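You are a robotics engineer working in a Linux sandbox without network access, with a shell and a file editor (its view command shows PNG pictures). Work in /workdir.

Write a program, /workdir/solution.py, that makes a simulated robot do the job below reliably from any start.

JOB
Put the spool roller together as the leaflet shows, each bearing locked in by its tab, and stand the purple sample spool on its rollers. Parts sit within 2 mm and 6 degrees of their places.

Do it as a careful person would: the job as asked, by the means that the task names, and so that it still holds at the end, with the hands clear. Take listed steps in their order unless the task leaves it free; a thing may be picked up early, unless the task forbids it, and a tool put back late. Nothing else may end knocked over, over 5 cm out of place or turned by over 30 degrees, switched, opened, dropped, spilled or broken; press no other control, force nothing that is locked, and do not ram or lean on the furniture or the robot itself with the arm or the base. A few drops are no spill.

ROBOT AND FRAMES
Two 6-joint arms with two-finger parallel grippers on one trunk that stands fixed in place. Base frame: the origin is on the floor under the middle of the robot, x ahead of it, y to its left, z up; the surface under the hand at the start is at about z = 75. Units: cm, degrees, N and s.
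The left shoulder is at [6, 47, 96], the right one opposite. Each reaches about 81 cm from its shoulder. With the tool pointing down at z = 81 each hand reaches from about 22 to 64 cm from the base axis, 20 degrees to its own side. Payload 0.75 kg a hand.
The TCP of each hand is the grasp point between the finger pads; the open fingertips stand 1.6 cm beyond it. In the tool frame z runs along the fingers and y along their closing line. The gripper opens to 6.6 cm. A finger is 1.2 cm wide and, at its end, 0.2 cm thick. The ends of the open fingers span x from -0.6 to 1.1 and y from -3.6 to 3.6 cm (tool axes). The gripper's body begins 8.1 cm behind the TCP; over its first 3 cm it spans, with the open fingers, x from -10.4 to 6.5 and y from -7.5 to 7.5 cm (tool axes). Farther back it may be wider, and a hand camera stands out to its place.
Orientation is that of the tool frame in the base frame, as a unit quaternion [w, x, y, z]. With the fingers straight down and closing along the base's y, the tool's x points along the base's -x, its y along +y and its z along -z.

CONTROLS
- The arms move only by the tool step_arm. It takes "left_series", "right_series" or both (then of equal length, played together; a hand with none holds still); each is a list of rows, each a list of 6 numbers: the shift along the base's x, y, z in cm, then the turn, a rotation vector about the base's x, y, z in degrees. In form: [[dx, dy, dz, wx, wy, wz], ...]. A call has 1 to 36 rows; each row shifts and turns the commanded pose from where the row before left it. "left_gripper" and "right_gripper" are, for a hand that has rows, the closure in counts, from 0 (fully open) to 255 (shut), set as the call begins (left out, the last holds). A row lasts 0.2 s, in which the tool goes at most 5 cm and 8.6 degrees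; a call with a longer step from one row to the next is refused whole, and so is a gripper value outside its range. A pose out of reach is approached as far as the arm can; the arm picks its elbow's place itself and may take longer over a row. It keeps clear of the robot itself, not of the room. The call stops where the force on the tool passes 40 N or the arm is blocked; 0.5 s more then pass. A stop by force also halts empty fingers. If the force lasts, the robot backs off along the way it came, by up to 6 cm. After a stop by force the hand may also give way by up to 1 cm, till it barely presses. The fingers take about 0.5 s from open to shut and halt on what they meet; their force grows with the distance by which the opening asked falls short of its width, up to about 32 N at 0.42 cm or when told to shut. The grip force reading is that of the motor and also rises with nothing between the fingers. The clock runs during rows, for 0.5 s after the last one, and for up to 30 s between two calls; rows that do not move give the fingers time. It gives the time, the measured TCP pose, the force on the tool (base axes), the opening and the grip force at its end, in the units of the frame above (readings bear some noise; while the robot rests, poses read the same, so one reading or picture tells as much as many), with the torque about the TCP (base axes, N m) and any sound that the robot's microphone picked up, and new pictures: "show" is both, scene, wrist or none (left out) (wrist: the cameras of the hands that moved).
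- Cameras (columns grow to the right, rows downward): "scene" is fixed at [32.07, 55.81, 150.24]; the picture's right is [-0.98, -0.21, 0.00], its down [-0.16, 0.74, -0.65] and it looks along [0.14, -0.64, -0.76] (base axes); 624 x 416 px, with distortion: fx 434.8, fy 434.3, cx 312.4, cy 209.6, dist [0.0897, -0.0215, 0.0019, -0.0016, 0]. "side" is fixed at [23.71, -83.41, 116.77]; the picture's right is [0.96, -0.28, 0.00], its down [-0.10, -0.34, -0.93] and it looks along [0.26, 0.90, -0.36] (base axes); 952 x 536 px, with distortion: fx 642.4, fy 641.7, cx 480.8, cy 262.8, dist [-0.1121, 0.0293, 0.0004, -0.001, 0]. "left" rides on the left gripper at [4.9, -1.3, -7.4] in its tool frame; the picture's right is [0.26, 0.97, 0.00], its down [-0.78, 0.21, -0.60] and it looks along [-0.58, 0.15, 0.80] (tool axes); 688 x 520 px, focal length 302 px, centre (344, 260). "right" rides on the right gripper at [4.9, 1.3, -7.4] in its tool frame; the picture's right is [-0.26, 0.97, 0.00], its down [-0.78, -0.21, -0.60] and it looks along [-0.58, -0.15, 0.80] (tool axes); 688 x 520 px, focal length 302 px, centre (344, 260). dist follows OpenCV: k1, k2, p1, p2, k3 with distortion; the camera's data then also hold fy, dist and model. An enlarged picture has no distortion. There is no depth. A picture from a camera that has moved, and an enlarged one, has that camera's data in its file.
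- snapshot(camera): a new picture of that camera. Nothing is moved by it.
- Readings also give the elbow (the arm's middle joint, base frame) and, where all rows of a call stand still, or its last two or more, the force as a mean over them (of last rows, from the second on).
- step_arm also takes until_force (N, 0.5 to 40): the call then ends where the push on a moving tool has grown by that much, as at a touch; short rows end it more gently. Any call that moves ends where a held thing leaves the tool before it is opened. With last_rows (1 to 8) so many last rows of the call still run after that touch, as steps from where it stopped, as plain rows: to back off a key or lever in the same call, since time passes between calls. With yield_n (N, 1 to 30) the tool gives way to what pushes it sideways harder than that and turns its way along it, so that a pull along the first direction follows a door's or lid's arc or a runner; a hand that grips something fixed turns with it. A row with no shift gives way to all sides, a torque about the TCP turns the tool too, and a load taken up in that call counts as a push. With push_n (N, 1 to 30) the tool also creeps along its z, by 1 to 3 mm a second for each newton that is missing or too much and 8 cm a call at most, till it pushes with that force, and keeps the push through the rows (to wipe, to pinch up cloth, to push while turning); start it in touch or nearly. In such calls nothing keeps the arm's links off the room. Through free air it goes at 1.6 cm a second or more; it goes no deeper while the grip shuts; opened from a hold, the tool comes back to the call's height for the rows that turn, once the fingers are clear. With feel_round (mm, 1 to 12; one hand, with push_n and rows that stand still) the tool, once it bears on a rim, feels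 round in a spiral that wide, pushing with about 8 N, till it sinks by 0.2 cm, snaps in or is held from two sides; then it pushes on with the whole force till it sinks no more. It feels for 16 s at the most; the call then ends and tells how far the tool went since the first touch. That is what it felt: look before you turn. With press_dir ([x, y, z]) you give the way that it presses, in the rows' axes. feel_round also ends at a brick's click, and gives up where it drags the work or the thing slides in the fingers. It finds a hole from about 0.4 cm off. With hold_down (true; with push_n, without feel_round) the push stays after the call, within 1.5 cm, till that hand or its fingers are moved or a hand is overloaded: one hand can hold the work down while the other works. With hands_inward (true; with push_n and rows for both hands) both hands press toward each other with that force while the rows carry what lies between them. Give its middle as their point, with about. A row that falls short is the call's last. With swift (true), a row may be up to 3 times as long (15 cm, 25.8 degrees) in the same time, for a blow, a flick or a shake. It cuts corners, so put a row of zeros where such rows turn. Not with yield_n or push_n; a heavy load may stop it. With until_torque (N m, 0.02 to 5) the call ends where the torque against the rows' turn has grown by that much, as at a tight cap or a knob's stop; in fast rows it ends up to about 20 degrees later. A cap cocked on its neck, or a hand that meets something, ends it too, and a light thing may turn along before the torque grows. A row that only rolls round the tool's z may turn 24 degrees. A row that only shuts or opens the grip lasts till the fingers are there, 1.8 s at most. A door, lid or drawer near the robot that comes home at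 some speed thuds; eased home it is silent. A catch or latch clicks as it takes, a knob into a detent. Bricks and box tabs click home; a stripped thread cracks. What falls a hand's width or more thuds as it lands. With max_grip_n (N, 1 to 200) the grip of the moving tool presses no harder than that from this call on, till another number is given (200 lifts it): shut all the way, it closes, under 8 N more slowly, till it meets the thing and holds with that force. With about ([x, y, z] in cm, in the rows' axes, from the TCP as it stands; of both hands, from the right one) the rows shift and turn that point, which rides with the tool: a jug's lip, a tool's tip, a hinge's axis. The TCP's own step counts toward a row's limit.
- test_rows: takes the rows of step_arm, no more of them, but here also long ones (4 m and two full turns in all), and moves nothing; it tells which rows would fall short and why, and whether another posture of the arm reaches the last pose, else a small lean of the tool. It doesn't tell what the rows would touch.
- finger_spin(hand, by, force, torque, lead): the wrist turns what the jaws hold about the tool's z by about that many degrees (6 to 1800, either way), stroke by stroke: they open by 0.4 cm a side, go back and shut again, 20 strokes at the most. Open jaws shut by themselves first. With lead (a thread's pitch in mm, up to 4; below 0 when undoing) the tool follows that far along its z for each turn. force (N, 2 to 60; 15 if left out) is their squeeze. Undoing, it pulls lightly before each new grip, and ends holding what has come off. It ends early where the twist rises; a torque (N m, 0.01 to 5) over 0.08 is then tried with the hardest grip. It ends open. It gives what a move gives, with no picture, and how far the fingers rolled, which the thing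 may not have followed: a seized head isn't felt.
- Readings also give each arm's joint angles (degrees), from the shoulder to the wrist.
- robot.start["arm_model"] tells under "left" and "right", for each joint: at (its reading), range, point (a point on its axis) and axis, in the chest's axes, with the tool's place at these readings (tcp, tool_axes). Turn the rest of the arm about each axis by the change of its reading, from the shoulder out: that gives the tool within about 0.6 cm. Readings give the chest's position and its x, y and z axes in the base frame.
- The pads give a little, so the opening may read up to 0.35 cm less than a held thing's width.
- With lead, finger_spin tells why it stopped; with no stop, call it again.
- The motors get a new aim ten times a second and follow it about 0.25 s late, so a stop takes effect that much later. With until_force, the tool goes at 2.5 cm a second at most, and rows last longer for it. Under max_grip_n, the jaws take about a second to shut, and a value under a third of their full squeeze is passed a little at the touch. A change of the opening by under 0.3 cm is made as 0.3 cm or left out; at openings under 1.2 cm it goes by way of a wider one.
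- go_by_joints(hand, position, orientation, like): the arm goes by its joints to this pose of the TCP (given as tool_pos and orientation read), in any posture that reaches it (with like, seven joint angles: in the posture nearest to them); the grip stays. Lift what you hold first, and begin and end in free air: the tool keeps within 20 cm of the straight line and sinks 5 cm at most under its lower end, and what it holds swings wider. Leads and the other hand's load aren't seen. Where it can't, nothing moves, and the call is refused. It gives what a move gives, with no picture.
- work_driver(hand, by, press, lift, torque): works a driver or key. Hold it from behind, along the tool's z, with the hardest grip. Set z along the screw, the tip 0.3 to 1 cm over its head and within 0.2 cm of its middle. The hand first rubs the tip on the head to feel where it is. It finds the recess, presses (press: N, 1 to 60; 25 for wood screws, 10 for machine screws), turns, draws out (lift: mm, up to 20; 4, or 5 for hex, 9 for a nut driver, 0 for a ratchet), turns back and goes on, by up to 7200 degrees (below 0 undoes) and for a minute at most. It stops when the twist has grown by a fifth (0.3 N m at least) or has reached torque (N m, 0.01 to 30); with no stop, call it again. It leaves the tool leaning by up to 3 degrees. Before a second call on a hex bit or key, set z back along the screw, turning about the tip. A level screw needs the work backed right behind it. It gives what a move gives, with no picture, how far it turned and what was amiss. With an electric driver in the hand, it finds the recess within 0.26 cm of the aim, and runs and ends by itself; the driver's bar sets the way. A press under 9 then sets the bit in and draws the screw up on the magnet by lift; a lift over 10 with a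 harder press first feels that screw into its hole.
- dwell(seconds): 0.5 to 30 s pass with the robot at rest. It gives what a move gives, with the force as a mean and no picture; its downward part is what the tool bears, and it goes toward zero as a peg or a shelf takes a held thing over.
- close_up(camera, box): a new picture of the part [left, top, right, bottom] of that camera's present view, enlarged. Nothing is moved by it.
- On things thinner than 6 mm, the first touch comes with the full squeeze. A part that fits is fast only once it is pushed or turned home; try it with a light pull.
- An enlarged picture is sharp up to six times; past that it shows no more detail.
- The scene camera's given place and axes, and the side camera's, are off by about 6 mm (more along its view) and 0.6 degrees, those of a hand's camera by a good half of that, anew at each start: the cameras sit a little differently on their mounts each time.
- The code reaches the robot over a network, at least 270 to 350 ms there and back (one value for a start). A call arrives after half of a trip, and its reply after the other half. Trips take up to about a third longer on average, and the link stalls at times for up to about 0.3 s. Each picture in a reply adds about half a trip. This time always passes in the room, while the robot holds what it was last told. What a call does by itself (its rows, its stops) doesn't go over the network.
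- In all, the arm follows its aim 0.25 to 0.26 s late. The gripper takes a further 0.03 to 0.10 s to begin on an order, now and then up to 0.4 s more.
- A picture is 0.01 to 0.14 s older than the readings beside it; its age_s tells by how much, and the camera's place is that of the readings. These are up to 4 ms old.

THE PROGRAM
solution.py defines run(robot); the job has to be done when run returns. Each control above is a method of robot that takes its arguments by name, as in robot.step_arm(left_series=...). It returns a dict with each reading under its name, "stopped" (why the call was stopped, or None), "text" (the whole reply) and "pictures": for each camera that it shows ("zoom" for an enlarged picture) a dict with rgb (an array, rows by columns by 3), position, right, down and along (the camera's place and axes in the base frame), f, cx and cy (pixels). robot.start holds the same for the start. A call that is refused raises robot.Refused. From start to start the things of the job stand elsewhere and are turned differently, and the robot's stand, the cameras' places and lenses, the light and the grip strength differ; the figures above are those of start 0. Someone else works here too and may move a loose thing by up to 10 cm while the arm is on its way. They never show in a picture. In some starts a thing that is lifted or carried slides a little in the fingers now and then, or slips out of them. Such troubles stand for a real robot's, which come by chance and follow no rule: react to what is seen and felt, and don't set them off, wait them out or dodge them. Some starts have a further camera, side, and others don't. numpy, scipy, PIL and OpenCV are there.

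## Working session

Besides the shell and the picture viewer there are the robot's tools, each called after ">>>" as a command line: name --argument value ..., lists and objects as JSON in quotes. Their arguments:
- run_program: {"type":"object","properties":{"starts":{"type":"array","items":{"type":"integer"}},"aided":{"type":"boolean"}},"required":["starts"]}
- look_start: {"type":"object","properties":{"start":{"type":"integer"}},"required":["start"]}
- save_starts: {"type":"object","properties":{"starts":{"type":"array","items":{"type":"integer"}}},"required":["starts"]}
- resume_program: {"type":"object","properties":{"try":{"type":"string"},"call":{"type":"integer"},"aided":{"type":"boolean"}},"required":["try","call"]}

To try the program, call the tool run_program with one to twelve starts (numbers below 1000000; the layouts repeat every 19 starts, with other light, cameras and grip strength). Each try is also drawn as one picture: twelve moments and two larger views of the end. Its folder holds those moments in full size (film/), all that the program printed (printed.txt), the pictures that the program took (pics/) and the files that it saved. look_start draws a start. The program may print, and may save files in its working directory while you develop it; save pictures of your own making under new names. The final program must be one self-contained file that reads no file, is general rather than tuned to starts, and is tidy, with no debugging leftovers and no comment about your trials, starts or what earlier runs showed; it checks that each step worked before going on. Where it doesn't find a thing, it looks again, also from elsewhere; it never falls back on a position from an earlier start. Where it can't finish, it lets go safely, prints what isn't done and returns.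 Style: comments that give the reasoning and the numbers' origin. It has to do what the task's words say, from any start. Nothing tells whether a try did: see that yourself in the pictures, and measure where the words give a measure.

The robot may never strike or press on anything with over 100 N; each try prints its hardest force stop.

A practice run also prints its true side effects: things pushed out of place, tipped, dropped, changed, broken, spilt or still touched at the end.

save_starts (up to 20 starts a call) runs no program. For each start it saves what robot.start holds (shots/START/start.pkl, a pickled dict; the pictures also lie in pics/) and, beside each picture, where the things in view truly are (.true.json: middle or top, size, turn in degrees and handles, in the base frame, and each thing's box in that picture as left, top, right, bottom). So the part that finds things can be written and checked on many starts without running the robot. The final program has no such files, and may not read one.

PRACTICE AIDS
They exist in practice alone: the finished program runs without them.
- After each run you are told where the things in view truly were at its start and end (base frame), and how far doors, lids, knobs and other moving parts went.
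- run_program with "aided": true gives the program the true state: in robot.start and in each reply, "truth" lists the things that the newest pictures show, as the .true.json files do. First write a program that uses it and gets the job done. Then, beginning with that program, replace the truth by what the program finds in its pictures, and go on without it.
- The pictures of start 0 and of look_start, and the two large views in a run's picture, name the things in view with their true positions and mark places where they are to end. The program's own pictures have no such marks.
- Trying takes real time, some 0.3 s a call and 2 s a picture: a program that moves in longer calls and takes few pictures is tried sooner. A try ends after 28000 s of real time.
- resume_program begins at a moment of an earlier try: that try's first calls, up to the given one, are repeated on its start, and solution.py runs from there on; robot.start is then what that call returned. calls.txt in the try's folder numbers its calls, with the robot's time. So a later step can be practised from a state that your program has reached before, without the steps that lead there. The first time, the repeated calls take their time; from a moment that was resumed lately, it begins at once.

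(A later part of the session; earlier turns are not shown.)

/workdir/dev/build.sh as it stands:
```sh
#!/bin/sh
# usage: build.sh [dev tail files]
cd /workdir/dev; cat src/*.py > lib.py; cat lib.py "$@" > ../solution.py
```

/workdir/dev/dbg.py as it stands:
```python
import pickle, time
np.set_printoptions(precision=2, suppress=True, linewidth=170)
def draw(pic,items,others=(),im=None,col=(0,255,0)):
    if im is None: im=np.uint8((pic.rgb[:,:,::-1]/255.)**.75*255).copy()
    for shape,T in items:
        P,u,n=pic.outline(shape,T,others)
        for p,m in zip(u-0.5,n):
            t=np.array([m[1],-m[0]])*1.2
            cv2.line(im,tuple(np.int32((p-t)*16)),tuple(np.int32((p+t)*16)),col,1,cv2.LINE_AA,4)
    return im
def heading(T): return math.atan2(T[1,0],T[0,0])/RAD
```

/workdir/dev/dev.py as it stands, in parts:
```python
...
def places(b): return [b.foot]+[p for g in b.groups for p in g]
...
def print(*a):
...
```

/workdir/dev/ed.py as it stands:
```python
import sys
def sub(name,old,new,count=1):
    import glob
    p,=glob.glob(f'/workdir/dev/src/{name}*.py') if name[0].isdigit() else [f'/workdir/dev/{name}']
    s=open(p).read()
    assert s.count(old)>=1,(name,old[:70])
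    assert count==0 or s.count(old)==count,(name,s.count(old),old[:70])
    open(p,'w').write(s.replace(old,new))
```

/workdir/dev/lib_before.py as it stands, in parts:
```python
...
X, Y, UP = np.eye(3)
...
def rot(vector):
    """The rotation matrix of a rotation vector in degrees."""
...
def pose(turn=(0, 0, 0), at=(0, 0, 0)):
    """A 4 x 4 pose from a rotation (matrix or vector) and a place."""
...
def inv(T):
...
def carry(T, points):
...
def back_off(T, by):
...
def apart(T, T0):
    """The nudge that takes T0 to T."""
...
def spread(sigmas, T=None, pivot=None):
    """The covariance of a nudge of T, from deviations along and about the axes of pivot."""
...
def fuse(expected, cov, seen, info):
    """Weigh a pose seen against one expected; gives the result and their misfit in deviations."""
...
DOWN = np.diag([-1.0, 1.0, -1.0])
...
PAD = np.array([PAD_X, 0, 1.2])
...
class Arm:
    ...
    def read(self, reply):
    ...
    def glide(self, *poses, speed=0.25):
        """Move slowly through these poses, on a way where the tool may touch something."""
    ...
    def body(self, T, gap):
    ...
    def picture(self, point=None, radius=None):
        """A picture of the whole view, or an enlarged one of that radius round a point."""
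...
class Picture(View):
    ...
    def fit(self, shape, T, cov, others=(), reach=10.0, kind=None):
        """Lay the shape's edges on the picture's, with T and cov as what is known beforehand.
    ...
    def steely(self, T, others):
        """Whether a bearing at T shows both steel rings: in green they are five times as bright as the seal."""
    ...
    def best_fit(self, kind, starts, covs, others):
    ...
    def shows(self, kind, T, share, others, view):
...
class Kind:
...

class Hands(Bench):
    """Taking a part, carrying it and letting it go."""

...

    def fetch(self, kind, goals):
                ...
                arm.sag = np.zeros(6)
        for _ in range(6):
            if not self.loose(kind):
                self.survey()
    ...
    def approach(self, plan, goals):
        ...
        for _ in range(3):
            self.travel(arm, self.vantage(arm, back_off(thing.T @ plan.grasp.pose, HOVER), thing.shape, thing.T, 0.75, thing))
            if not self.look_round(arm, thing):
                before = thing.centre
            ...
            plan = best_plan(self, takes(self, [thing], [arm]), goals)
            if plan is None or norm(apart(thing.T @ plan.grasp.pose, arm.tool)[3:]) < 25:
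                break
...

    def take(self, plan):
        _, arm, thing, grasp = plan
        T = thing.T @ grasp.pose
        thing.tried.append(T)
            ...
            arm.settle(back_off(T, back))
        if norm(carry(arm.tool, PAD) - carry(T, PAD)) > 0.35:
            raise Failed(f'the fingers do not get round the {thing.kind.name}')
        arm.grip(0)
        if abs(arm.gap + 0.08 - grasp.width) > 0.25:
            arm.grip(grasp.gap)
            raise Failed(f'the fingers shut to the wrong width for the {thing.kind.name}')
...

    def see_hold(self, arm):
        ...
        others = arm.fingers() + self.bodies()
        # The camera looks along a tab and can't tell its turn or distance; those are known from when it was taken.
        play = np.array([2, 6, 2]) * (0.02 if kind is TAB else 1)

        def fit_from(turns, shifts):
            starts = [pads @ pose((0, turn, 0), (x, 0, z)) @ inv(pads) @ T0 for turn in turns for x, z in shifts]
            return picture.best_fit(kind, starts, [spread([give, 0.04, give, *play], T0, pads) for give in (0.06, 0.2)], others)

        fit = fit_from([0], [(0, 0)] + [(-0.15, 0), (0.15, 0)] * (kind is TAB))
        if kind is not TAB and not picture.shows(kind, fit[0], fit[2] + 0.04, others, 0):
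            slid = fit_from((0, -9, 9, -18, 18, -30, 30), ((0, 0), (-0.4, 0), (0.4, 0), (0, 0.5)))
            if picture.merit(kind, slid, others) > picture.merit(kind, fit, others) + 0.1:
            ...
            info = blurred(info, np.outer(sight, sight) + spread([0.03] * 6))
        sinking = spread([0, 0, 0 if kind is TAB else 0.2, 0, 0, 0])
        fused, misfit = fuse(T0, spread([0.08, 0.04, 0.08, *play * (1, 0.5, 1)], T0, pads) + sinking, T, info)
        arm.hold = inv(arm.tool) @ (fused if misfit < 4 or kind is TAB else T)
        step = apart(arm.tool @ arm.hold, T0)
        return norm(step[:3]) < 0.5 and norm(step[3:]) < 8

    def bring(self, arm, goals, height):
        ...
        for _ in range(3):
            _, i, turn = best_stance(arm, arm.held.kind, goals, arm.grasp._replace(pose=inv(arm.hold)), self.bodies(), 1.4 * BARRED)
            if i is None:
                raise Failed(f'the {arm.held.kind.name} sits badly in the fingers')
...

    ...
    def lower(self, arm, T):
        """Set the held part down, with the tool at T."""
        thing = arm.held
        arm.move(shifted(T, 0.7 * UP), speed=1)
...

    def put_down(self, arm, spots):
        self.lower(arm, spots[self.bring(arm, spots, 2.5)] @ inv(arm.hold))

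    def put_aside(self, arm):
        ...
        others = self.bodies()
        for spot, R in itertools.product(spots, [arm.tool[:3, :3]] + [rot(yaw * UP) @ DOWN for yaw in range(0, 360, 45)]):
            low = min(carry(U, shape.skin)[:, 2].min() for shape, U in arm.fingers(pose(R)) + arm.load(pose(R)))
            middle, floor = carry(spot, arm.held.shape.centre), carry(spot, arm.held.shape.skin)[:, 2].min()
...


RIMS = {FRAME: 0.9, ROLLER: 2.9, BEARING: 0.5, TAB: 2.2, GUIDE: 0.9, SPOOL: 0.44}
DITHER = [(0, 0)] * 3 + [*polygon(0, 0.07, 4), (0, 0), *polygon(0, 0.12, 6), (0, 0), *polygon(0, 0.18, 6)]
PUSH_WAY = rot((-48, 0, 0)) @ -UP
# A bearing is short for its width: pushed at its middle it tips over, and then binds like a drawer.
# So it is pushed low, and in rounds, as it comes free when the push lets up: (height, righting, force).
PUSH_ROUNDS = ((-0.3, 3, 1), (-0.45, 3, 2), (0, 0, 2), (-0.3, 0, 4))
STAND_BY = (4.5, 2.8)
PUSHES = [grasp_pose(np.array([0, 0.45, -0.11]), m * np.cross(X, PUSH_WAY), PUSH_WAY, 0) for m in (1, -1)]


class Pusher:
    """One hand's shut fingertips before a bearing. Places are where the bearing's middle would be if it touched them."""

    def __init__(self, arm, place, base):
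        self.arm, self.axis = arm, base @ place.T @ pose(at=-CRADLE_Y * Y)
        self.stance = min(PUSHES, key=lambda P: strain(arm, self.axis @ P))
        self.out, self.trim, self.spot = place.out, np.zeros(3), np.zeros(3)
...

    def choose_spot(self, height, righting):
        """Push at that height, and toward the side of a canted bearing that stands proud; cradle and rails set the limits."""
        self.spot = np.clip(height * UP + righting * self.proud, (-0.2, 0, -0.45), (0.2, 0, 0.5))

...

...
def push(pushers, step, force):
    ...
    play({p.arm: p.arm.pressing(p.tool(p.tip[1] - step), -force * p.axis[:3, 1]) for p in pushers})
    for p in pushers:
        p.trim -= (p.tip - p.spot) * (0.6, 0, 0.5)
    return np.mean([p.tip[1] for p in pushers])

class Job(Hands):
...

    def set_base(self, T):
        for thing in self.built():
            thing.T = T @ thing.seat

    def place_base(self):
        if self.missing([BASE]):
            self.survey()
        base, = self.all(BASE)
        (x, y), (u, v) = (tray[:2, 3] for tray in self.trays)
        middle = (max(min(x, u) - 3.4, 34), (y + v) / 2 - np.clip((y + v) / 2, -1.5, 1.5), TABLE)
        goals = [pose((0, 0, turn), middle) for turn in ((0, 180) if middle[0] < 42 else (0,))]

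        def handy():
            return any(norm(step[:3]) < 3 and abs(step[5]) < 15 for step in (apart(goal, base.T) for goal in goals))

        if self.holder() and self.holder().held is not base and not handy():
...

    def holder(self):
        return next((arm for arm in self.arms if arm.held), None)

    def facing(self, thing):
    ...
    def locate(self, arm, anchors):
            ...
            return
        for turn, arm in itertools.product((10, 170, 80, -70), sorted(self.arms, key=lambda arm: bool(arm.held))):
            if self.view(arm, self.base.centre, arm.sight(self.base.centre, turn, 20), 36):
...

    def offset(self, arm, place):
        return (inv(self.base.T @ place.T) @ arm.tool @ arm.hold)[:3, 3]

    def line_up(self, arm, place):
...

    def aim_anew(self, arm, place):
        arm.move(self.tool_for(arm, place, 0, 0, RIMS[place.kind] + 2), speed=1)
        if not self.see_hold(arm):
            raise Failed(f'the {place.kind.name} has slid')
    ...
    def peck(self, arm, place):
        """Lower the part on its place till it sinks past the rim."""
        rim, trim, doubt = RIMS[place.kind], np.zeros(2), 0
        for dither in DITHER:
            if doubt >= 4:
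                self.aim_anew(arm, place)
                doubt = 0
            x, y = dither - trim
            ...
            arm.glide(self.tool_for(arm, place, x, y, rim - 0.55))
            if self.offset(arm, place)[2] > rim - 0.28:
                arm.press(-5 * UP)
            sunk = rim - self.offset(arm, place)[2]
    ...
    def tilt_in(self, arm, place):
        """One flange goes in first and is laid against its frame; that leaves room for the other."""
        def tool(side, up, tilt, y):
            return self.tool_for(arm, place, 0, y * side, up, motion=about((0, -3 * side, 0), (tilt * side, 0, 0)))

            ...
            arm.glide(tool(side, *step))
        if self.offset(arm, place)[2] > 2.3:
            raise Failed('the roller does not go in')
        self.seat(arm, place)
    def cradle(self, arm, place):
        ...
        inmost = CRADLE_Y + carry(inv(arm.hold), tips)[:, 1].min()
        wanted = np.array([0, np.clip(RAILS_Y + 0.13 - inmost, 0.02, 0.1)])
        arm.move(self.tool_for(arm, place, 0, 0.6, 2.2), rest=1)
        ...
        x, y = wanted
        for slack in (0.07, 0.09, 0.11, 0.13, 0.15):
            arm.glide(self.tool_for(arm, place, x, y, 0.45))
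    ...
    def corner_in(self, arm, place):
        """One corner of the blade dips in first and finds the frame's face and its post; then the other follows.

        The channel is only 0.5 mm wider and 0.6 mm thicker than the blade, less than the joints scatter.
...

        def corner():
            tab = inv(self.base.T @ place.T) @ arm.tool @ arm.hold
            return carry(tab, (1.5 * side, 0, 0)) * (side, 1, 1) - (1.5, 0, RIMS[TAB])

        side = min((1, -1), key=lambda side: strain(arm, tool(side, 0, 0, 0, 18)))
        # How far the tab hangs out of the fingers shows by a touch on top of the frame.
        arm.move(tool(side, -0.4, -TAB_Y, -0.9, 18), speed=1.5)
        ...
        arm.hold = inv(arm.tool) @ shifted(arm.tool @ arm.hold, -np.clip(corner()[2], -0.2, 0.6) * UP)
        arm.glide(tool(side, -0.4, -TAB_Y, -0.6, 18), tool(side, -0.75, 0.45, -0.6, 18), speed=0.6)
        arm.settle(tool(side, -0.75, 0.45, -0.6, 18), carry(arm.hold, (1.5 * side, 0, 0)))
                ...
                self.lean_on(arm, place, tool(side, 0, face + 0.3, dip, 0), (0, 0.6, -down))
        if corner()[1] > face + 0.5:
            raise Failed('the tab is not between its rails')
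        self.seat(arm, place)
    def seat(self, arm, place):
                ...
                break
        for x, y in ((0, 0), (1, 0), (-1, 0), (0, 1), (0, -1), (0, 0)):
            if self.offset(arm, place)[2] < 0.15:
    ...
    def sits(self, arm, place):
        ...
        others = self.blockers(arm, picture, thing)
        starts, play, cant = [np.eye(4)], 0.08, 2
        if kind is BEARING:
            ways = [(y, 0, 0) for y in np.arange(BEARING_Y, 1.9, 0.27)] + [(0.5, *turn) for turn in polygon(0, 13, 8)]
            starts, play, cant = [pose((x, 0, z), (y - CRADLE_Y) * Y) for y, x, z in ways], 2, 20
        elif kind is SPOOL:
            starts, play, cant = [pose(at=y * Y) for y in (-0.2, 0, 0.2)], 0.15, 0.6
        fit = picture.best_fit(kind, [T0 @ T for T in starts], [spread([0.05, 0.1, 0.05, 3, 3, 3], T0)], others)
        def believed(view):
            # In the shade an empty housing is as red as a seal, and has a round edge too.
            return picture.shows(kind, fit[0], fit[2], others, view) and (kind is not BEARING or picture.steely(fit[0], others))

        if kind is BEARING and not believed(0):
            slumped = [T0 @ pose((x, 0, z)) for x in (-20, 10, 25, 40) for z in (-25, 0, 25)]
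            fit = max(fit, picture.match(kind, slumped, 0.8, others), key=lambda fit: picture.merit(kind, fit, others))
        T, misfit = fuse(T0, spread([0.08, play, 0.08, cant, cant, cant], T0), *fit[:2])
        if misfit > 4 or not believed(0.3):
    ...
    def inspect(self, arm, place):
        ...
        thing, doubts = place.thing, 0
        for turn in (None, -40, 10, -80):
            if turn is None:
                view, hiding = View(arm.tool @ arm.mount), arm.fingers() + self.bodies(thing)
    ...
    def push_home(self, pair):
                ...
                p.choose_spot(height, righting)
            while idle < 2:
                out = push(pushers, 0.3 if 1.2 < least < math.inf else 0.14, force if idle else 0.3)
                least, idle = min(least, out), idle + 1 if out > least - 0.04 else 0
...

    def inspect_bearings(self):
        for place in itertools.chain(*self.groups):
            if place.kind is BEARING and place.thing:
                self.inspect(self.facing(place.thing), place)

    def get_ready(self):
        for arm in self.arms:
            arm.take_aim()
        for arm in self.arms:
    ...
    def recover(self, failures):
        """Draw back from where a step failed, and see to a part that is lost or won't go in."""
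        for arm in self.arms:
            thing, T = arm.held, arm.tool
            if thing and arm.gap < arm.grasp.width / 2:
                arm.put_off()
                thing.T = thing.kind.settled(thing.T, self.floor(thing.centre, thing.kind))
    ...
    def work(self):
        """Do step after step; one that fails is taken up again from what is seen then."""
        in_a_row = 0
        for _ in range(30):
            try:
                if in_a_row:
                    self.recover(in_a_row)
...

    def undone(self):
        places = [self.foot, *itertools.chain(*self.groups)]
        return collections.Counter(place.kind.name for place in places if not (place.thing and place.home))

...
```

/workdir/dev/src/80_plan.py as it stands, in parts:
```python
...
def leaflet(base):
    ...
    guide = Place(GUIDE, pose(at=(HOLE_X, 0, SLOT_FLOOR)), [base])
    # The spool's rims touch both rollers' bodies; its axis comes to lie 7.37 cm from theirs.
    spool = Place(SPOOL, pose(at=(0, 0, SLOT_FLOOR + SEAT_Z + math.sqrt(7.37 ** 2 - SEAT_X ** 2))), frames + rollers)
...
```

```bash
cd /workdir/dev; cat > /tmp/edit85.py <<'EOF'
from ed import sub
sub('80','''its axis comes to lie 7.37 cm from theirs.''','''its axis is then 7.37 cm from theirs, as measured.''')
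F='85'
sub(F,'''class Hands(Bench):
''','''# ----- Handling

class Hands(Bench):
''')
sub(F,'''        for _ in range(6):
            if not self.loose''','''        # A round may go to a drag, a relay, or a part that is no longer where it was.
        for _ in range(6):
            if not self.loose''')
sub(F,'''            self.travel(arm, self.vantage(arm, back_off(thing.T @ plan.grasp.pose, HOVER), thing.shape, thing.T, 0.75, thing))
''','''            hover = back_off(thing.T @ plan.grasp.pose, HOVER)
            self.travel(arm, self.vantage(arm, hover, thing.shape, thing.T, 0.75, thing))
''')
sub(F,'''            if plan is None or norm(apart(''','''            # What is seen holds best for the posture that it was seen from, so a much turned hand looks anew.
            if plan is None or norm(apart(''')
sub(F,'''    def take(self, plan):
''','''    def take(self, plan):
        """Go in along the fingers, check that the part is still there, grip it and lift it clear."""
''')
sub(F,'''        if norm(carry(arm.tool, PAD) - carry(T, PAD)) > 0.35:
''','''        # Three times the joints' scatter means that a finger stands on something.
        if norm(carry(arm.tool, PAD) - carry(T, PAD)) > 0.35:
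''')
sub(F,'''        if abs(arm.gap + 0.08 - grasp.width) > 0.25:
''','''        # The pads give by 0.8 mm on these hard parts; a wrong pair of faces is off by 3 mm or more.
        if abs(arm.gap + 0.08 - grasp.width) > 0.25:
''')
sub(F,'''        # The camera looks along a tab and can't tell its turn or distance; those are known from when it was taken.
        play = np.array([2, 6, 2]) * (0.02 if kind is TAB else 1)
''','''        # A part can shift along the pads and turn about their closing line, and hardly else. The camera
        # looks along a tab and can't tell its turn or distance; those are known from when it was taken.
        turning = np.array([2, 6, 2]) * (0.02 if kind is TAB else 1)
''')
sub(F,'''            return picture.best_fit(kind, starts, [spread([give, 0.04, give, *play], T0, pads) for give in (0.06, 0.2)], others)
''','''            covs = [spread([give, 0.04, give, *turning], T0, pads) for give in (0.06, 0.2)]
            return picture.best_fit(kind, starts, covs, others)
''')
sub(F,'''        if kind is not TAB and not picture.shows(kind, fit[0], fit[2] + 0.04, others, 0):
''','''        # Between the fingers a part is in their shade, so fewer of its edges show than on a tray.
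        if kind is not TAB and not picture.shows(kind, fit[0], fit[2] + 0.04, others, 0):
''')
sub(F,'''        sinking = spread([0, 0, 0 if kind is TAB else 0.2, 0, 0, 0])
        fused, misfit = fuse(T0, spread([0.08, 0.04, 0.08, *play * (1, 0.5, 1)], T0, pads) + sinking, T, info)
''','''        # A part that slides goes down; for a tab that is felt later, on top of the frame.
        sinking = spread([0, 0, 0 if kind is TAB else 0.2, 0, 0, 0])
        fused, misfit = fuse(T0, spread([0.08, 0.04, 0.08, *turning * (1, 0.5, 1)], T0, pads) + sinking, T, info)
''')
sub(F,'''        step = apart(arm.tool @ arm.hold, T0)
''','''        # More than this calls for another pose of the hand.
        step = apart(arm.tool @ arm.hold, T0)
''')
sub(F,'''            _, i, turn = best_stance(arm, arm.held.kind, goals, arm.grasp._replace(pose=inv(arm.hold)), self.bodies(), 1.4 * BARRED)
''','''            # With the part already in the hand, a stance that is barred by a hair is still worth a try.
            grasp = arm.grasp._replace(pose=inv(arm.hold))
            _, i, turn = best_stance(arm, arm.held.kind, goals, grasp, self.bodies(), 1.4 * BARRED)
''')
sub(F,'''        """Set the held part down, with the tool at T."""
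''','''        """Set the held part down, with the tool at T; it aims 2.5 mm lower, so that the part surely rests."""
''')
sub(F,'''    def put_down(self, arm, spots):
''','''    def put_down(self, arm, spots):
        """Put the held part at the handiest of these poses."""
''')
sub(F,'''        for spot, R in itertools.product(spots, [arm.tool[:3, :3]] + [rot(yaw * UP) @ DOWN for yaw in range(0, 360, 45)]):
''','''        turns = [arm.tool[:3, :3]] + [rot(yaw * UP) @ DOWN for yaw in range(0, 360, 45)]
        for spot, R in itertools.product(spots, turns):
''')

F='90'
sub(F,'''RIMS = {FRAME''','''# ----- The job

# From the shapes: how high over its seat a part first meets the rim of what it goes into.
RIMS = {FRAME''')
sub(F,'''DITHER = [''','''# Offsets to try at a rim, in rings less than the play apart, and the middle in between.
DITHER = [''')
sub(F,'''PUSH_WAY = rot((-48, 0, 0)) @ -UP
''','''# Pushing fingers lean by 48 degrees: their tips then pass over the cradle, and the hand clears the bench.
PUSH_WAY = rot((-48, 0, 0)) @ -UP
# The two tool poses, in a bearing's axes, that lay the tips' edge level across its face.
PUSHES = [grasp_pose(np.array([0, 0.45, -0.11]), m * np.cross(X, PUSH_WAY), PUSH_WAY, 0) for m in (1, -1)]
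''')
sub(F,'''STAND_BY = (4.5, 2.8)
PUSHES = [grasp_pose(np.array([0, 0.45, -0.11]), m * np.cross(X, PUSH_WAY), PUSH_WAY, 0) for m in (1, -1)]
''','''# This far out and up, a pushing hand's camera has the whole bearing in view.
STAND_BY = (4.5, 2.8)
''')
sub(F,'''    """One hand's shut fingertips before a bearing. Places are where the bearing's middle would be if it touched them."""
''','''    """One hand's shut fingertips before a bearing.

    Places are in the axes of the housing, and tell where the bearing's middle would be if it touched the tips.
    """
''')
sub(F,'''        """Push at that height, and toward the side of a canted bearing that stands proud; cradle and rails set the limits."""
''','''        """Push at that height, and toward where a canted bearing stands proud; cradle and rails set the limits."""
''')
sub(F,'''    for p in pushers:
        p.trim -=''','''    for p in pushers:
        # A tip that strays from its spot is steered back by about half of that.
        p.trim -=''')
sub(F,'''    def set_base(self, T):
''','''    def set_base(self, T):
        """Note where the base is, and with it all that is built on it."""
''')
sub(F,'''    def place_base(self):
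        if''','''    def place_base(self):
        """Stand the base between the trays with its slots pointing ahead, so that each arm has one frame's side."""
        if''')
sub(F,'''        middle = (max(''','''        # Near the robot, where leaning hands still reach it from both sides, but clear of the bench's edge.
        middle = (max(''')
sub(F,'''        goals = [pose((0, 0, turn), middle)''','''        # Farther out, the guide's hole has to be at the near end to be in reach.
        goals = [pose((0, 0, turn), middle)''')
sub(F,'''            return any(norm(step[:3]) < 3 and abs(step[5]) < 15 for step in (apart(goal, base.T) for goal in goals))
''','''            steps = [apart(goal, base.T) for goal in goals]
            return any(norm(step[:3]) < 3 and abs(step[5]) < 15 for step in steps)
''')
sub(F,'''    def holder(self):
''','''    def holder(self):
        """The arm that holds a part, if any; never do both."""
''')
sub(F,'''        for turn, arm in itertools.product((10, 170''','''        # Someone may have moved it by 10 cm, so it is sought from high up, at all headings.
        for turn, arm in itertools.product((10, 170''')
sub(F,'''    def offset(self, arm, place):
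''','''    def offset(self, arm, place):
        """How far the held part is from its place, in the place's axes."""
''')
sub(F,'''    def aim_anew(self, arm, place):
''','''    def aim_anew(self, arm, place):
        """Lift the part, and measure it and its place once more."""
''')
sub(F,'''        """Lower the part on its place till it sinks past the rim."""
        rim, trim''','''        """Lower the part on its place till it sinks past the rim.

        The play is about as large as the joints' scatter, so a try counts only if the hand has got to
        within 1.5 mm of its aim; trim takes out what it misses by each time.
        """
        rim, trim''')
sub(F,'''            if self.offset(arm, place)[2] > rim - 0.28:
''','''            # On the rim the part stays up, in the opening it follows: half of the way tells them apart.
            if self.offset(arm, place)[2] > rim - 0.28:
''')
sub(F,'''        """One flange goes in first and is laid against its frame; that leaves room for the other."""
        def tool(side, up, tilt, y):
''','''        """Put a roller in: one flange goes first and is laid against its frame, which leaves room for the other.

        The flanges have 1.7 mm of play between the frames; tilted by 12 degrees, the second is still over the top.
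        """
        def tool(side, up, tilt, y):
            """The first flange so high over its seat, and so far toward the middle."""
''')
sub(F,'''        if self.offset(arm, place)[2] > 2.3:
''','''        # A flange that stands on a frame keeps the roller 2.9 cm up.
        if self.offset(arm, place)[2] > 2.3:
''')
sub(F,'''        wanted = np.array([0, np.clip(''','''        # The tips keep 1.3 mm off the rails; more than 1 mm out, the bearing would topple off the cradle's end.
        wanted = np.array([0, np.clip(''')
sub(F,'''        for slack in (0.07,''','''        # Each try corrects half of the last one's miss, and is a little easier to satisfy.
        for slack in (0.07,''')
sub(F,'''        """One corner of the blade dips in first and finds the frame's face and its post; then the other follows.
''','''        """Put a tab in: one corner dips in first and finds the frame's face and its post; then the other follows.
''')
sub(F,'''        def corner():
''','''        def corner():
            """Where that corner has got to, in the same terms; z is negative under the rim."""
''')
sub(F,'''        side = min((1, -1), key=lambda side: strain(arm, tool(side, 0, 0, 0, 18)))
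''','''        # Tilted by 18 degrees, the second corner stays 9 mm higher and so over the rails.
        side = min((1, -1), key=lambda side: strain(arm, tool(side, 0, 0, 0, 18)))
''')
sub(F,'''        arm.glide(tool(side, -0.4, -TAB_Y, -0.6, 18), tool(''','''        # The corner goes down in the open between the lips, where a miss of 3 mm does no harm.
        arm.glide(tool(side, -0.4, -TAB_Y, -0.6, 18), tool(''')
sub(F,'''        if corner()[1] > face + 0.5:
''','''        # Outside the lips the blade would be 6 mm from the face.
        if corner()[1] > face + 0.5:
''')
sub(F,'''        for x, y in ((0, 0), (1, 0)''','''        # 1.5 N sideways frees the part and is too little to shift the base, which the 6 N hold down.
        for x, y in ((0, 0), (1, 0)''')
sub(F,'''        starts, play, cant = [np.eye(4)], 0.08, 2
''','''        # With the four deviations allowed below, any other part may be 3 mm or 8 degrees off. The slots
        # leave it less than that, and a part that has not gone in is off by 5 mm or more.
        starts, slide, cant = [np.eye(4)], 0.08, 2
''')
sub(F,'''starts, play, cant = [pose((x, 0, z)''','''starts, slide, cant = [pose((x, 0, z)''')
sub(F,'''starts, play, cant = [pose(at=y * Y)''','''starts, slide, cant = [pose(at=y * Y)''')
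sub(F,'''spread([0.08, play, 0.08''','''spread([0.08, slide, 0.08''')
sub(F,'''            return picture.shows(kind, fit[0], fit[2], others, view) and (kind is not BEARING or picture.steely(fit[0], others))
''','''            return (picture.shows(kind, fit[0], fit[2], others, view)
                    and (kind is not BEARING or picture.steely(fit[0], others)))
''')
sub(F,'''            slumped = [''','''            # On the cradle it may also lean against the rails, or on the stub.
            slumped = [''')
sub(F,'''        for turn in (None, -40, 10, -80):
''','''        # First from where the hand is, if that shows enough; then from outside the part's own frame.
        for turn in (None, -40, 10, -80):
''')
sub(F,'''            while idle < 2:
''','''            # Steps of 3 mm along the cradle and of 1.4 mm in the pocket, till two in a row gain nothing.
            while idle < 2:
''')
sub(F,'''    def inspect_bearings(self):
''','''    def inspect_bearings(self):
        """Measure how far in each bearing is that has been set."""
''')
sub(F,'''    def get_ready(self):
''','''    def get_ready(self):
        """Calibrate the arms and find all parts."""
''')
sub(F,'''        """Draw back from where a step failed, and see to a part that is lost or won't go in."""
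''','''        """Draw back from where a step failed, and see to a part that is lost or won't go in.

        After every third failure in a row, a held part is laid down, to be taken afresh.
        """
''')
sub(F,'''        """Do step after step; one that fails is taken up again from what is seen then."""
''','''        """Do step after step; one that fails is taken up again from what is seen then.

        It gives up after ten failures in a row, which is three fresh grasps, or after thirty in all.
        """
''')
sub(F,'''    def undone(self):
''','''    def undone(self):
        """How many parts of each name are not at their places."""
''')
EOF
PYTHONPATH=. python3 /tmp/edit85.py
python3 - <<'EOF'
import glob,re
for p in glob.glob('/workdir/dev/src/*.py'):
    s=open(p).read()
    s=re.sub(r'^# -{4,} (.*)$',lambda m:'# '+'-'*(100-3-len(m[1]))+' '+m[1],s,flags=re.M)
    open(p,'w').write(s)
EOF
./build.sh; python3 lint.py; awk 'length>120{print FILENAME":"FNR": "length}' lib.py; grep -n "^# ---" lib.py
cat > astcmp.py <<'EOF'
import ast,difflib,sys
def norm(p):
    t=ast.parse(open(p).read())
    for n in ast.walk(t):
        if isinstance(n,(ast.FunctionDef,ast.ClassDef,ast.Module)) and n.body and isinstance(n.body[0],ast.Expr) and isinstance(getattr(n.body[0],'value',None),ast.Constant):
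            n.body=n.body[1:] or [ast.Pass()]
    return ast.unparse(t).splitlines()
for l in difflib.unified_diff(norm(sys.argv[1]),norm(sys.argv[2]),lineterm='',n=0):
    if not l.startswith('@@') and l.strip('+- '): print(l[:230])
EOF
python3 astcmp.py lib_before.py lib.py
```

```text
undefined set()
attrs set()
unused ['run'] []
26:# -------------------------------------------------------------------------------------------- Poses
123:# ------------------------------------------------------------------------------------------- Shapes
309:# ------------------------------------------------------------------ The kit, its trays and the hand
504:# --------------------------------------------------------------------------------------------- Arms
770:# ----------------------------------------------------------------------------------------- Pictures
1049:# --------------------------------------------------------------------------- Parts and their grasps
1189:# -------------------------------------------------------------------------------------- Calibration
1256:# ------------------------------------------------------------------------------ Looking and finding
1559:# --------------------------------------------------------------------------- Choosing arm and grasp
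1700:# -------------------------------------------------------------------------------------- The leaflet
1738:# ----------------------------------------------------------------------------------------- Handling
1939:# ------------------------------------------------------------------------------------------ The job
+def apart(T, T0):
+    return np.concatenate([T[:3, 3] - T0[:3, 3], rotvec(T[:3, :3] @ T0[:3, :3].T)])
-def about(pivot, turn, by=(0, 0, 0)):
-    return pose(turn, np.add(pivot, by)) @ pose(at=np.negative(pivot))
-def heading(T):
-    return math.atan2(T[1, 0], T[0, 0]) / RAD
+def about(pivot, turn):
+    return pose(turn, pivot) @ pose(at=np.negative(pivot))
-    return pose((0, 0, heading(T)), (*T[:2, 3], z))
-def apart(T, T0):
-    return np.concatenate([T[:3, 3] - T0[:3, 3], rotvec(T[:3, :3] @ T0[:3, :3].T)])
+    return pose((0, 0, math.atan2(T[1, 0], T[0, 0]) / RAD), (*T[:2, 3], z))
-SLOT_Y, SLOT_FLOOR, BASE_TOP = (3.65, 0.4, 1.3)
-HOLE_X = -5.64
+SLOT_Y, SLOT_FLOOR, BASE_TOP, HOLE_X = (3.65, 0.4, 1.3, -5.64)
+def tray_shape():
+    s = holder_shape(9.5, 16.0, 0.5, 0.9)
+    s.box(-10, 10, -16.5, 16.5, -0.4, 0, edges=False)
+    return s
-def tray_shape():
-    s = holder_shape(9.5, 16.0, 0.5, 0.9)
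-    s.box(-10, 10, -16.5, 16.5, -0.4, 0, edges=False)
-    return s
-UPPER_ARM, FOREARM, HAND = (30.594, 30.0, 20.0)
-ELBOW_BEND = 11.31
+UPPER_ARM, FOREARM, HAND, ELBOW_BEND = (30.594, 30.0, 20.0, 11.31)
+JOINTS_FROM, JOINTS_TO = (np.array([-60, -60, 0, -110, 18, -168]), np.array([130, 67, 160, 110, 121, 168]))
+MOST_ROWS = 36
-    for i in range(0, len(rows[first]), 36):
-        reply = first.robot.step_arm(**{arm.name + '_series': rows[arm][i:i + 36] for arm in orders}, **grips)
+    for i in range(0, len(rows[first]), MOST_ROWS):
+        reply = first.robot.step_arm(**{arm.name + '_series': rows[arm][i:i + MOST_ROWS] for arm in orders}, **grips)
-            arm.aim = aims[:i + 36][-1]
+            arm.aim = aims[:i + MOST_ROWS][-1]
-        return min(np.min(q - [-60, -60, 0, -110, 18, -168]), np.min([130, 67, 160, 110, 121, 168] - q), 6 * (59.8 - stretch))
+        return min(np.min(q - JOINTS_FROM), np.min(JOINTS_TO - q), 6 * (59.8 - stretch))
-    def picture(self, point=None, radius=None):
-        if point is None:
-            reply = self.robot.snapshot(camera=self.name)
-        else:
-            x, y, z = carry(inv(self.tool @ self.mount), point)
-            z = max(z, 1.0)
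-            half = VIEW / 2 * np.clip(radius * FOCAL / z / (VIEW[1] / 2), 1 / 6, 1)
-            middle = np.clip(VIEW / 2 + np.array([x, y]) * FOCAL / z, half, VIEW - half)
-            reply = self.robot.close_up(camera=self.name, box=[round(v) for v in (*middle - half, *middle + half)])
+    def picture(self, point, radius):
+        x, y, z = carry(inv(self.tool @ self.mount), point)
+        z = max(z, 1.0)
+        half = VIEW / 2 * np.clip(radius * FOCAL / z / (VIEW[1] / 2), 1 / 6, 1)
+        middle = np.clip(VIEW / 2 + np.array([x, y]) * FOCAL / z, half, VIEW - half)
+        reply = self.robot.close_up(camera=self.name, box=[round(v) for v in (*middle - half, *middle + half)])
+SURE = 0.7
+SPOOL = Kind('spool', spool_shape(), [((0, 0, 0), 180), ((90, 0, 0), 1)], PURPLE, 5, np.vstack([lift('y', polygon(0, 5.75, 24), y) for y in (-1.4, 0, 1.4)]))
-SPOOL = Kind('spool', spool_shape(), [((0, 0, 0), 180), ((90, 0, 0), 1)], PURPLE, 5, np.vstack([lift('y', polygon(0, 5.75, 24), y) for y in (-1.4, 0, 1.4)]))
+PARTS = {FRAME: 2, SPOOL: 1, BASE: 1, TAB: 4, GUIDE: 1, ROLLER: 2, BEARING: 4}
-SURE = 0.7
-PARTS = {FRAME: 2, SPOOL: 1, BASE: 1, TAB: 4, GUIDE: 1, ROLLER: 2, BEARING: 4}
-        arm.follow(min(ways, key=lambda way: way[0])[1], 3.0 if arm.held else 4.0, rest=3, gap=None if arm.held else OPEN)
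+        path = min(ways, key=lambda way: way[0])[1]
+        arm.follow(path, 3.0 if arm.held else 4.0, rest=3, gap=None if arm.held else OPEN)
-        for i, members in enumerate(FIXTURES):
-            if norm(carry(self.trays[i], (0, TRAY_Y, 0)) - thing.centre) < 15:
+        for i, (tray, members) in enumerate(zip(self.trays, FIXTURES)):
+            if norm(carry(tray, (0, TRAY_Y, 0)) - thing.centre) < 15:
-                T, info, share = picture.match(holders, self.trays[i:i + 1], 0.8, others, 1)
+                T, info, share = picture.match(holders, [tray], 0.8, others, 1)
-                    self.trays[i] = level(fuse(self.trays[i], spread([0.4, 0.4, 0.05, 0.3, 0.3, 1]), T, info)[0], TRAY_FLOOR)
+                    self.trays[i] = level(fuse(tray, spread([0.4, 0.4, 0.05, 0.3, 0.3, 1]), T, info)[0], TRAY_FLOOR)
-            if near is not thing and near.seat is None and (norm(near.centre - thing.centre) < thing.shape.radius + near.shape.radius + 2):
+            gap = norm(near.centre - thing.centre) - thing.shape.radius - near.shape.radius
+            if near is not thing and near.seat is None and (gap < 2):
-            T, _, share = fit = picture.best_fit(kind, [T @ pose((0, 0, a)) for a in (0, 90, 180, 270)], [LOOSE], others)
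+            quarters = [T @ pose((0, 0, turn)) for turn in (0, 90, 180, 270)]
+            T, _, share = fit = picture.best_fit(kind, quarters, [LOOSE], others)
-                T, _, share = picture.match(kind, kind.poses((*middle[:2], floor), 12, rests), 0.6 * kind.shape.radius + 0.4, others)
+                poses = kind.poses((*middle[:2], floor), 12, rests)
+                T, _, share = picture.match(kind, poses, 0.6 * kind.shape.radius + 0.4, others)
-        targets = [np.array([x, y, TABLE + 3.0]) for x, y in ((42, 14), (42, -18), (50, 0), (34, 0), (42, 28), (42, -32))]
-        if not self.hunt([FRAME], targets, radius=22, distance=40):
+        places = ((42, 14), (42, -18), (50, 0), (34, 0), (42, 28), (42, -32))
+        if not self.hunt([FRAME], [np.array([x, y, TABLE + 3.0]) for x, y in places], radius=22, distance=40):
-        for arm, frame, views in ((self.left, frames[0], own), (self.right, frames[1], own), (self.right, frames[0], ((0, 35, 36), (-30, 40, 40))), (self.left, frames[1], ((0, 35, 36), (-30, 40, 40)))):
+        across = ((0, 35, 36), (-30, 40, 40))
+        for arm, frame, views in ((self.left, frames[0], own), (self.right, frames[1], own), (self.right, frames[0], across), (self.left, frames[1], across)):
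-                others = picture.fingers + [(FRAME_HOLDER, frame.T)] * (good >= 2)
-        cost, i, _ = best_stance(take.arm, take.thing.kind, goals, take.grasp, bench.bodies(take.thing), limit - take.cost)
+        others = bench.bodies(take.thing)
+        cost, i, _ = best_stance(take.arm, take.thing.kind, goals, take.grasp, others, limit - take.cost)
+CRADLE_Y, BEARING_Y, RAILS_Y, TAB_Y, TAB_Z = (1.45, 0.2, 1.19, 0.75, 2.8)
-CRADLE_Y, BEARING_Y, RAILS_Y, TAB_Y, TAB_Z = (1.45, 0.2, 1.19, 0.75, 2.8)
-    spool = Place(SPOOL, pose(at=(0, 0, SLOT_FLOOR + SEAT_Z + math.sqrt((6.47 + 0.9) ** 2 - SEAT_X ** 2))), frames + rollers)
+    spool = Place(SPOOL, pose(at=(0, 0, SLOT_FLOOR + SEAT_Z + math.sqrt(7.37 ** 2 - SEAT_X ** 2))), frames + rollers)
-            self.travel(arm, self.vantage(arm, back_off(thing.T @ plan.grasp.pose, HOVER), thing.shape, thing.T, 0.75, thing))
+            hover = back_off(thing.T @ plan.grasp.pose, HOVER)
+            self.travel(arm, self.vantage(arm, hover, thing.shape, thing.T, 0.75, thing))
-        play = np.array([2, 6, 2]) * (0.02 if kind is TAB else 1)
+        turning = np.array([2, 6, 2]) * (0.02 if kind is TAB else 1)
-            return picture.best_fit(kind, starts, [spread([give, 0.04, give, *play], T0, pads) for give in (0.06, 0.2)], others)
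+            covs = [spread([give, 0.04, give, *turning], T0, pads) for give in (0.06, 0.2)]
+            return picture.best_fit(kind, starts, covs, others)
-        fused, misfit = fuse(T0, spread([0.08, 0.04, 0.08, *play * (1, 0.5, 1)], T0, pads) + sinking, T, info)
+        fused, misfit = fuse(T0, spread([0.08, 0.04, 0.08, *turning * (1, 0.5, 1)], T0, pads) + sinking, T, info)
-            _, i, turn = best_stance(arm, arm.held.kind, goals, arm.grasp._replace(pose=inv(arm.hold)), self.bodies(), 1.4 * BARRED)
+            grasp = arm.grasp._replace(pose=inv(arm.hold))
+            _, i, turn = best_stance(arm, arm.held.kind, goals, grasp, self.bodies(), 1.4 * BARRED)
-        for spot, R in itertools.product(spots, [arm.tool[:3, :3]] + [rot(yaw * UP) @ DOWN for yaw in range(0, 360, 45)]):
+        turns = [arm.tool[:3, :3]] + [rot(yaw * UP) @ DOWN for yaw in range(0, 360, 45)]
+        for spot, R in itertools.product(spots, turns):
+PUSHES = [grasp_pose(np.array([0, 0.45, -0.11]), m * np.cross(X, PUSH_WAY), PUSH_WAY, 0) for m in (1, -1)]
-PUSHES = [grasp_pose(np.array([0, 0.45, -0.11]), m * np.cross(X, PUSH_WAY), PUSH_WAY, 0) for m in (1, -1)]
-            return any((norm(step[:3]) < 3 and abs(step[5]) < 15 for step in (apart(goal, base.T) for goal in goals)))
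+            steps = [apart(goal, base.T) for goal in goals]
+            return any((norm(step[:3]) < 3 and abs(step[5]) < 15 for step in steps))
-        starts, play, cant = ([np.eye(4)], 0.08, 2)
+        starts, slide, cant = ([np.eye(4)], 0.08, 2)
-            starts, play, cant = ([pose((x, 0, z), (y - CRADLE_Y) * Y) for y, x, z in ways], 2, 20)
+            starts, slide, cant = ([pose((x, 0, z), (y - CRADLE_Y) * Y) for y, x, z in ways], 2, 20)
-            starts, play, cant = ([pose(at=y * Y) for y in (-0.2, 0, 0.2)], 0.15, 0.6)
+            starts, slide, cant = ([pose(at=y * Y) for y in (-0.2, 0, 0.2)], 0.15, 0.6)
-        T, misfit = fuse(T0, spread([0.08, play, 0.08, cant, cant, cant], T0), *fit[:2])
+        T, misfit = fuse(T0, spread([0.08, slide, 0.08, cant, cant, cant], T0), *fit[:2])
```

```bash
cd /workdir/dev; grep -n "picture()" dev.py full.py quiet.py dbg.py; cp -r src src_bak9; ./build.sh dbg.py quiet.py dev.py full.py; python3 -c "
import ast;ast.parse(open('/workdir/solution.py').read())"; cat full.py quiet.py; python3 -c "exec(open('/workdir/solution.py').read()); print('ok')"
```

```text
def run(robot):
    b=Job(Proxy(robot))
    finish(b,b.work)
_log=open('log.txt','a',buffering=1)
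_print=print
def print(*a): _print(*a,file=_log)
```

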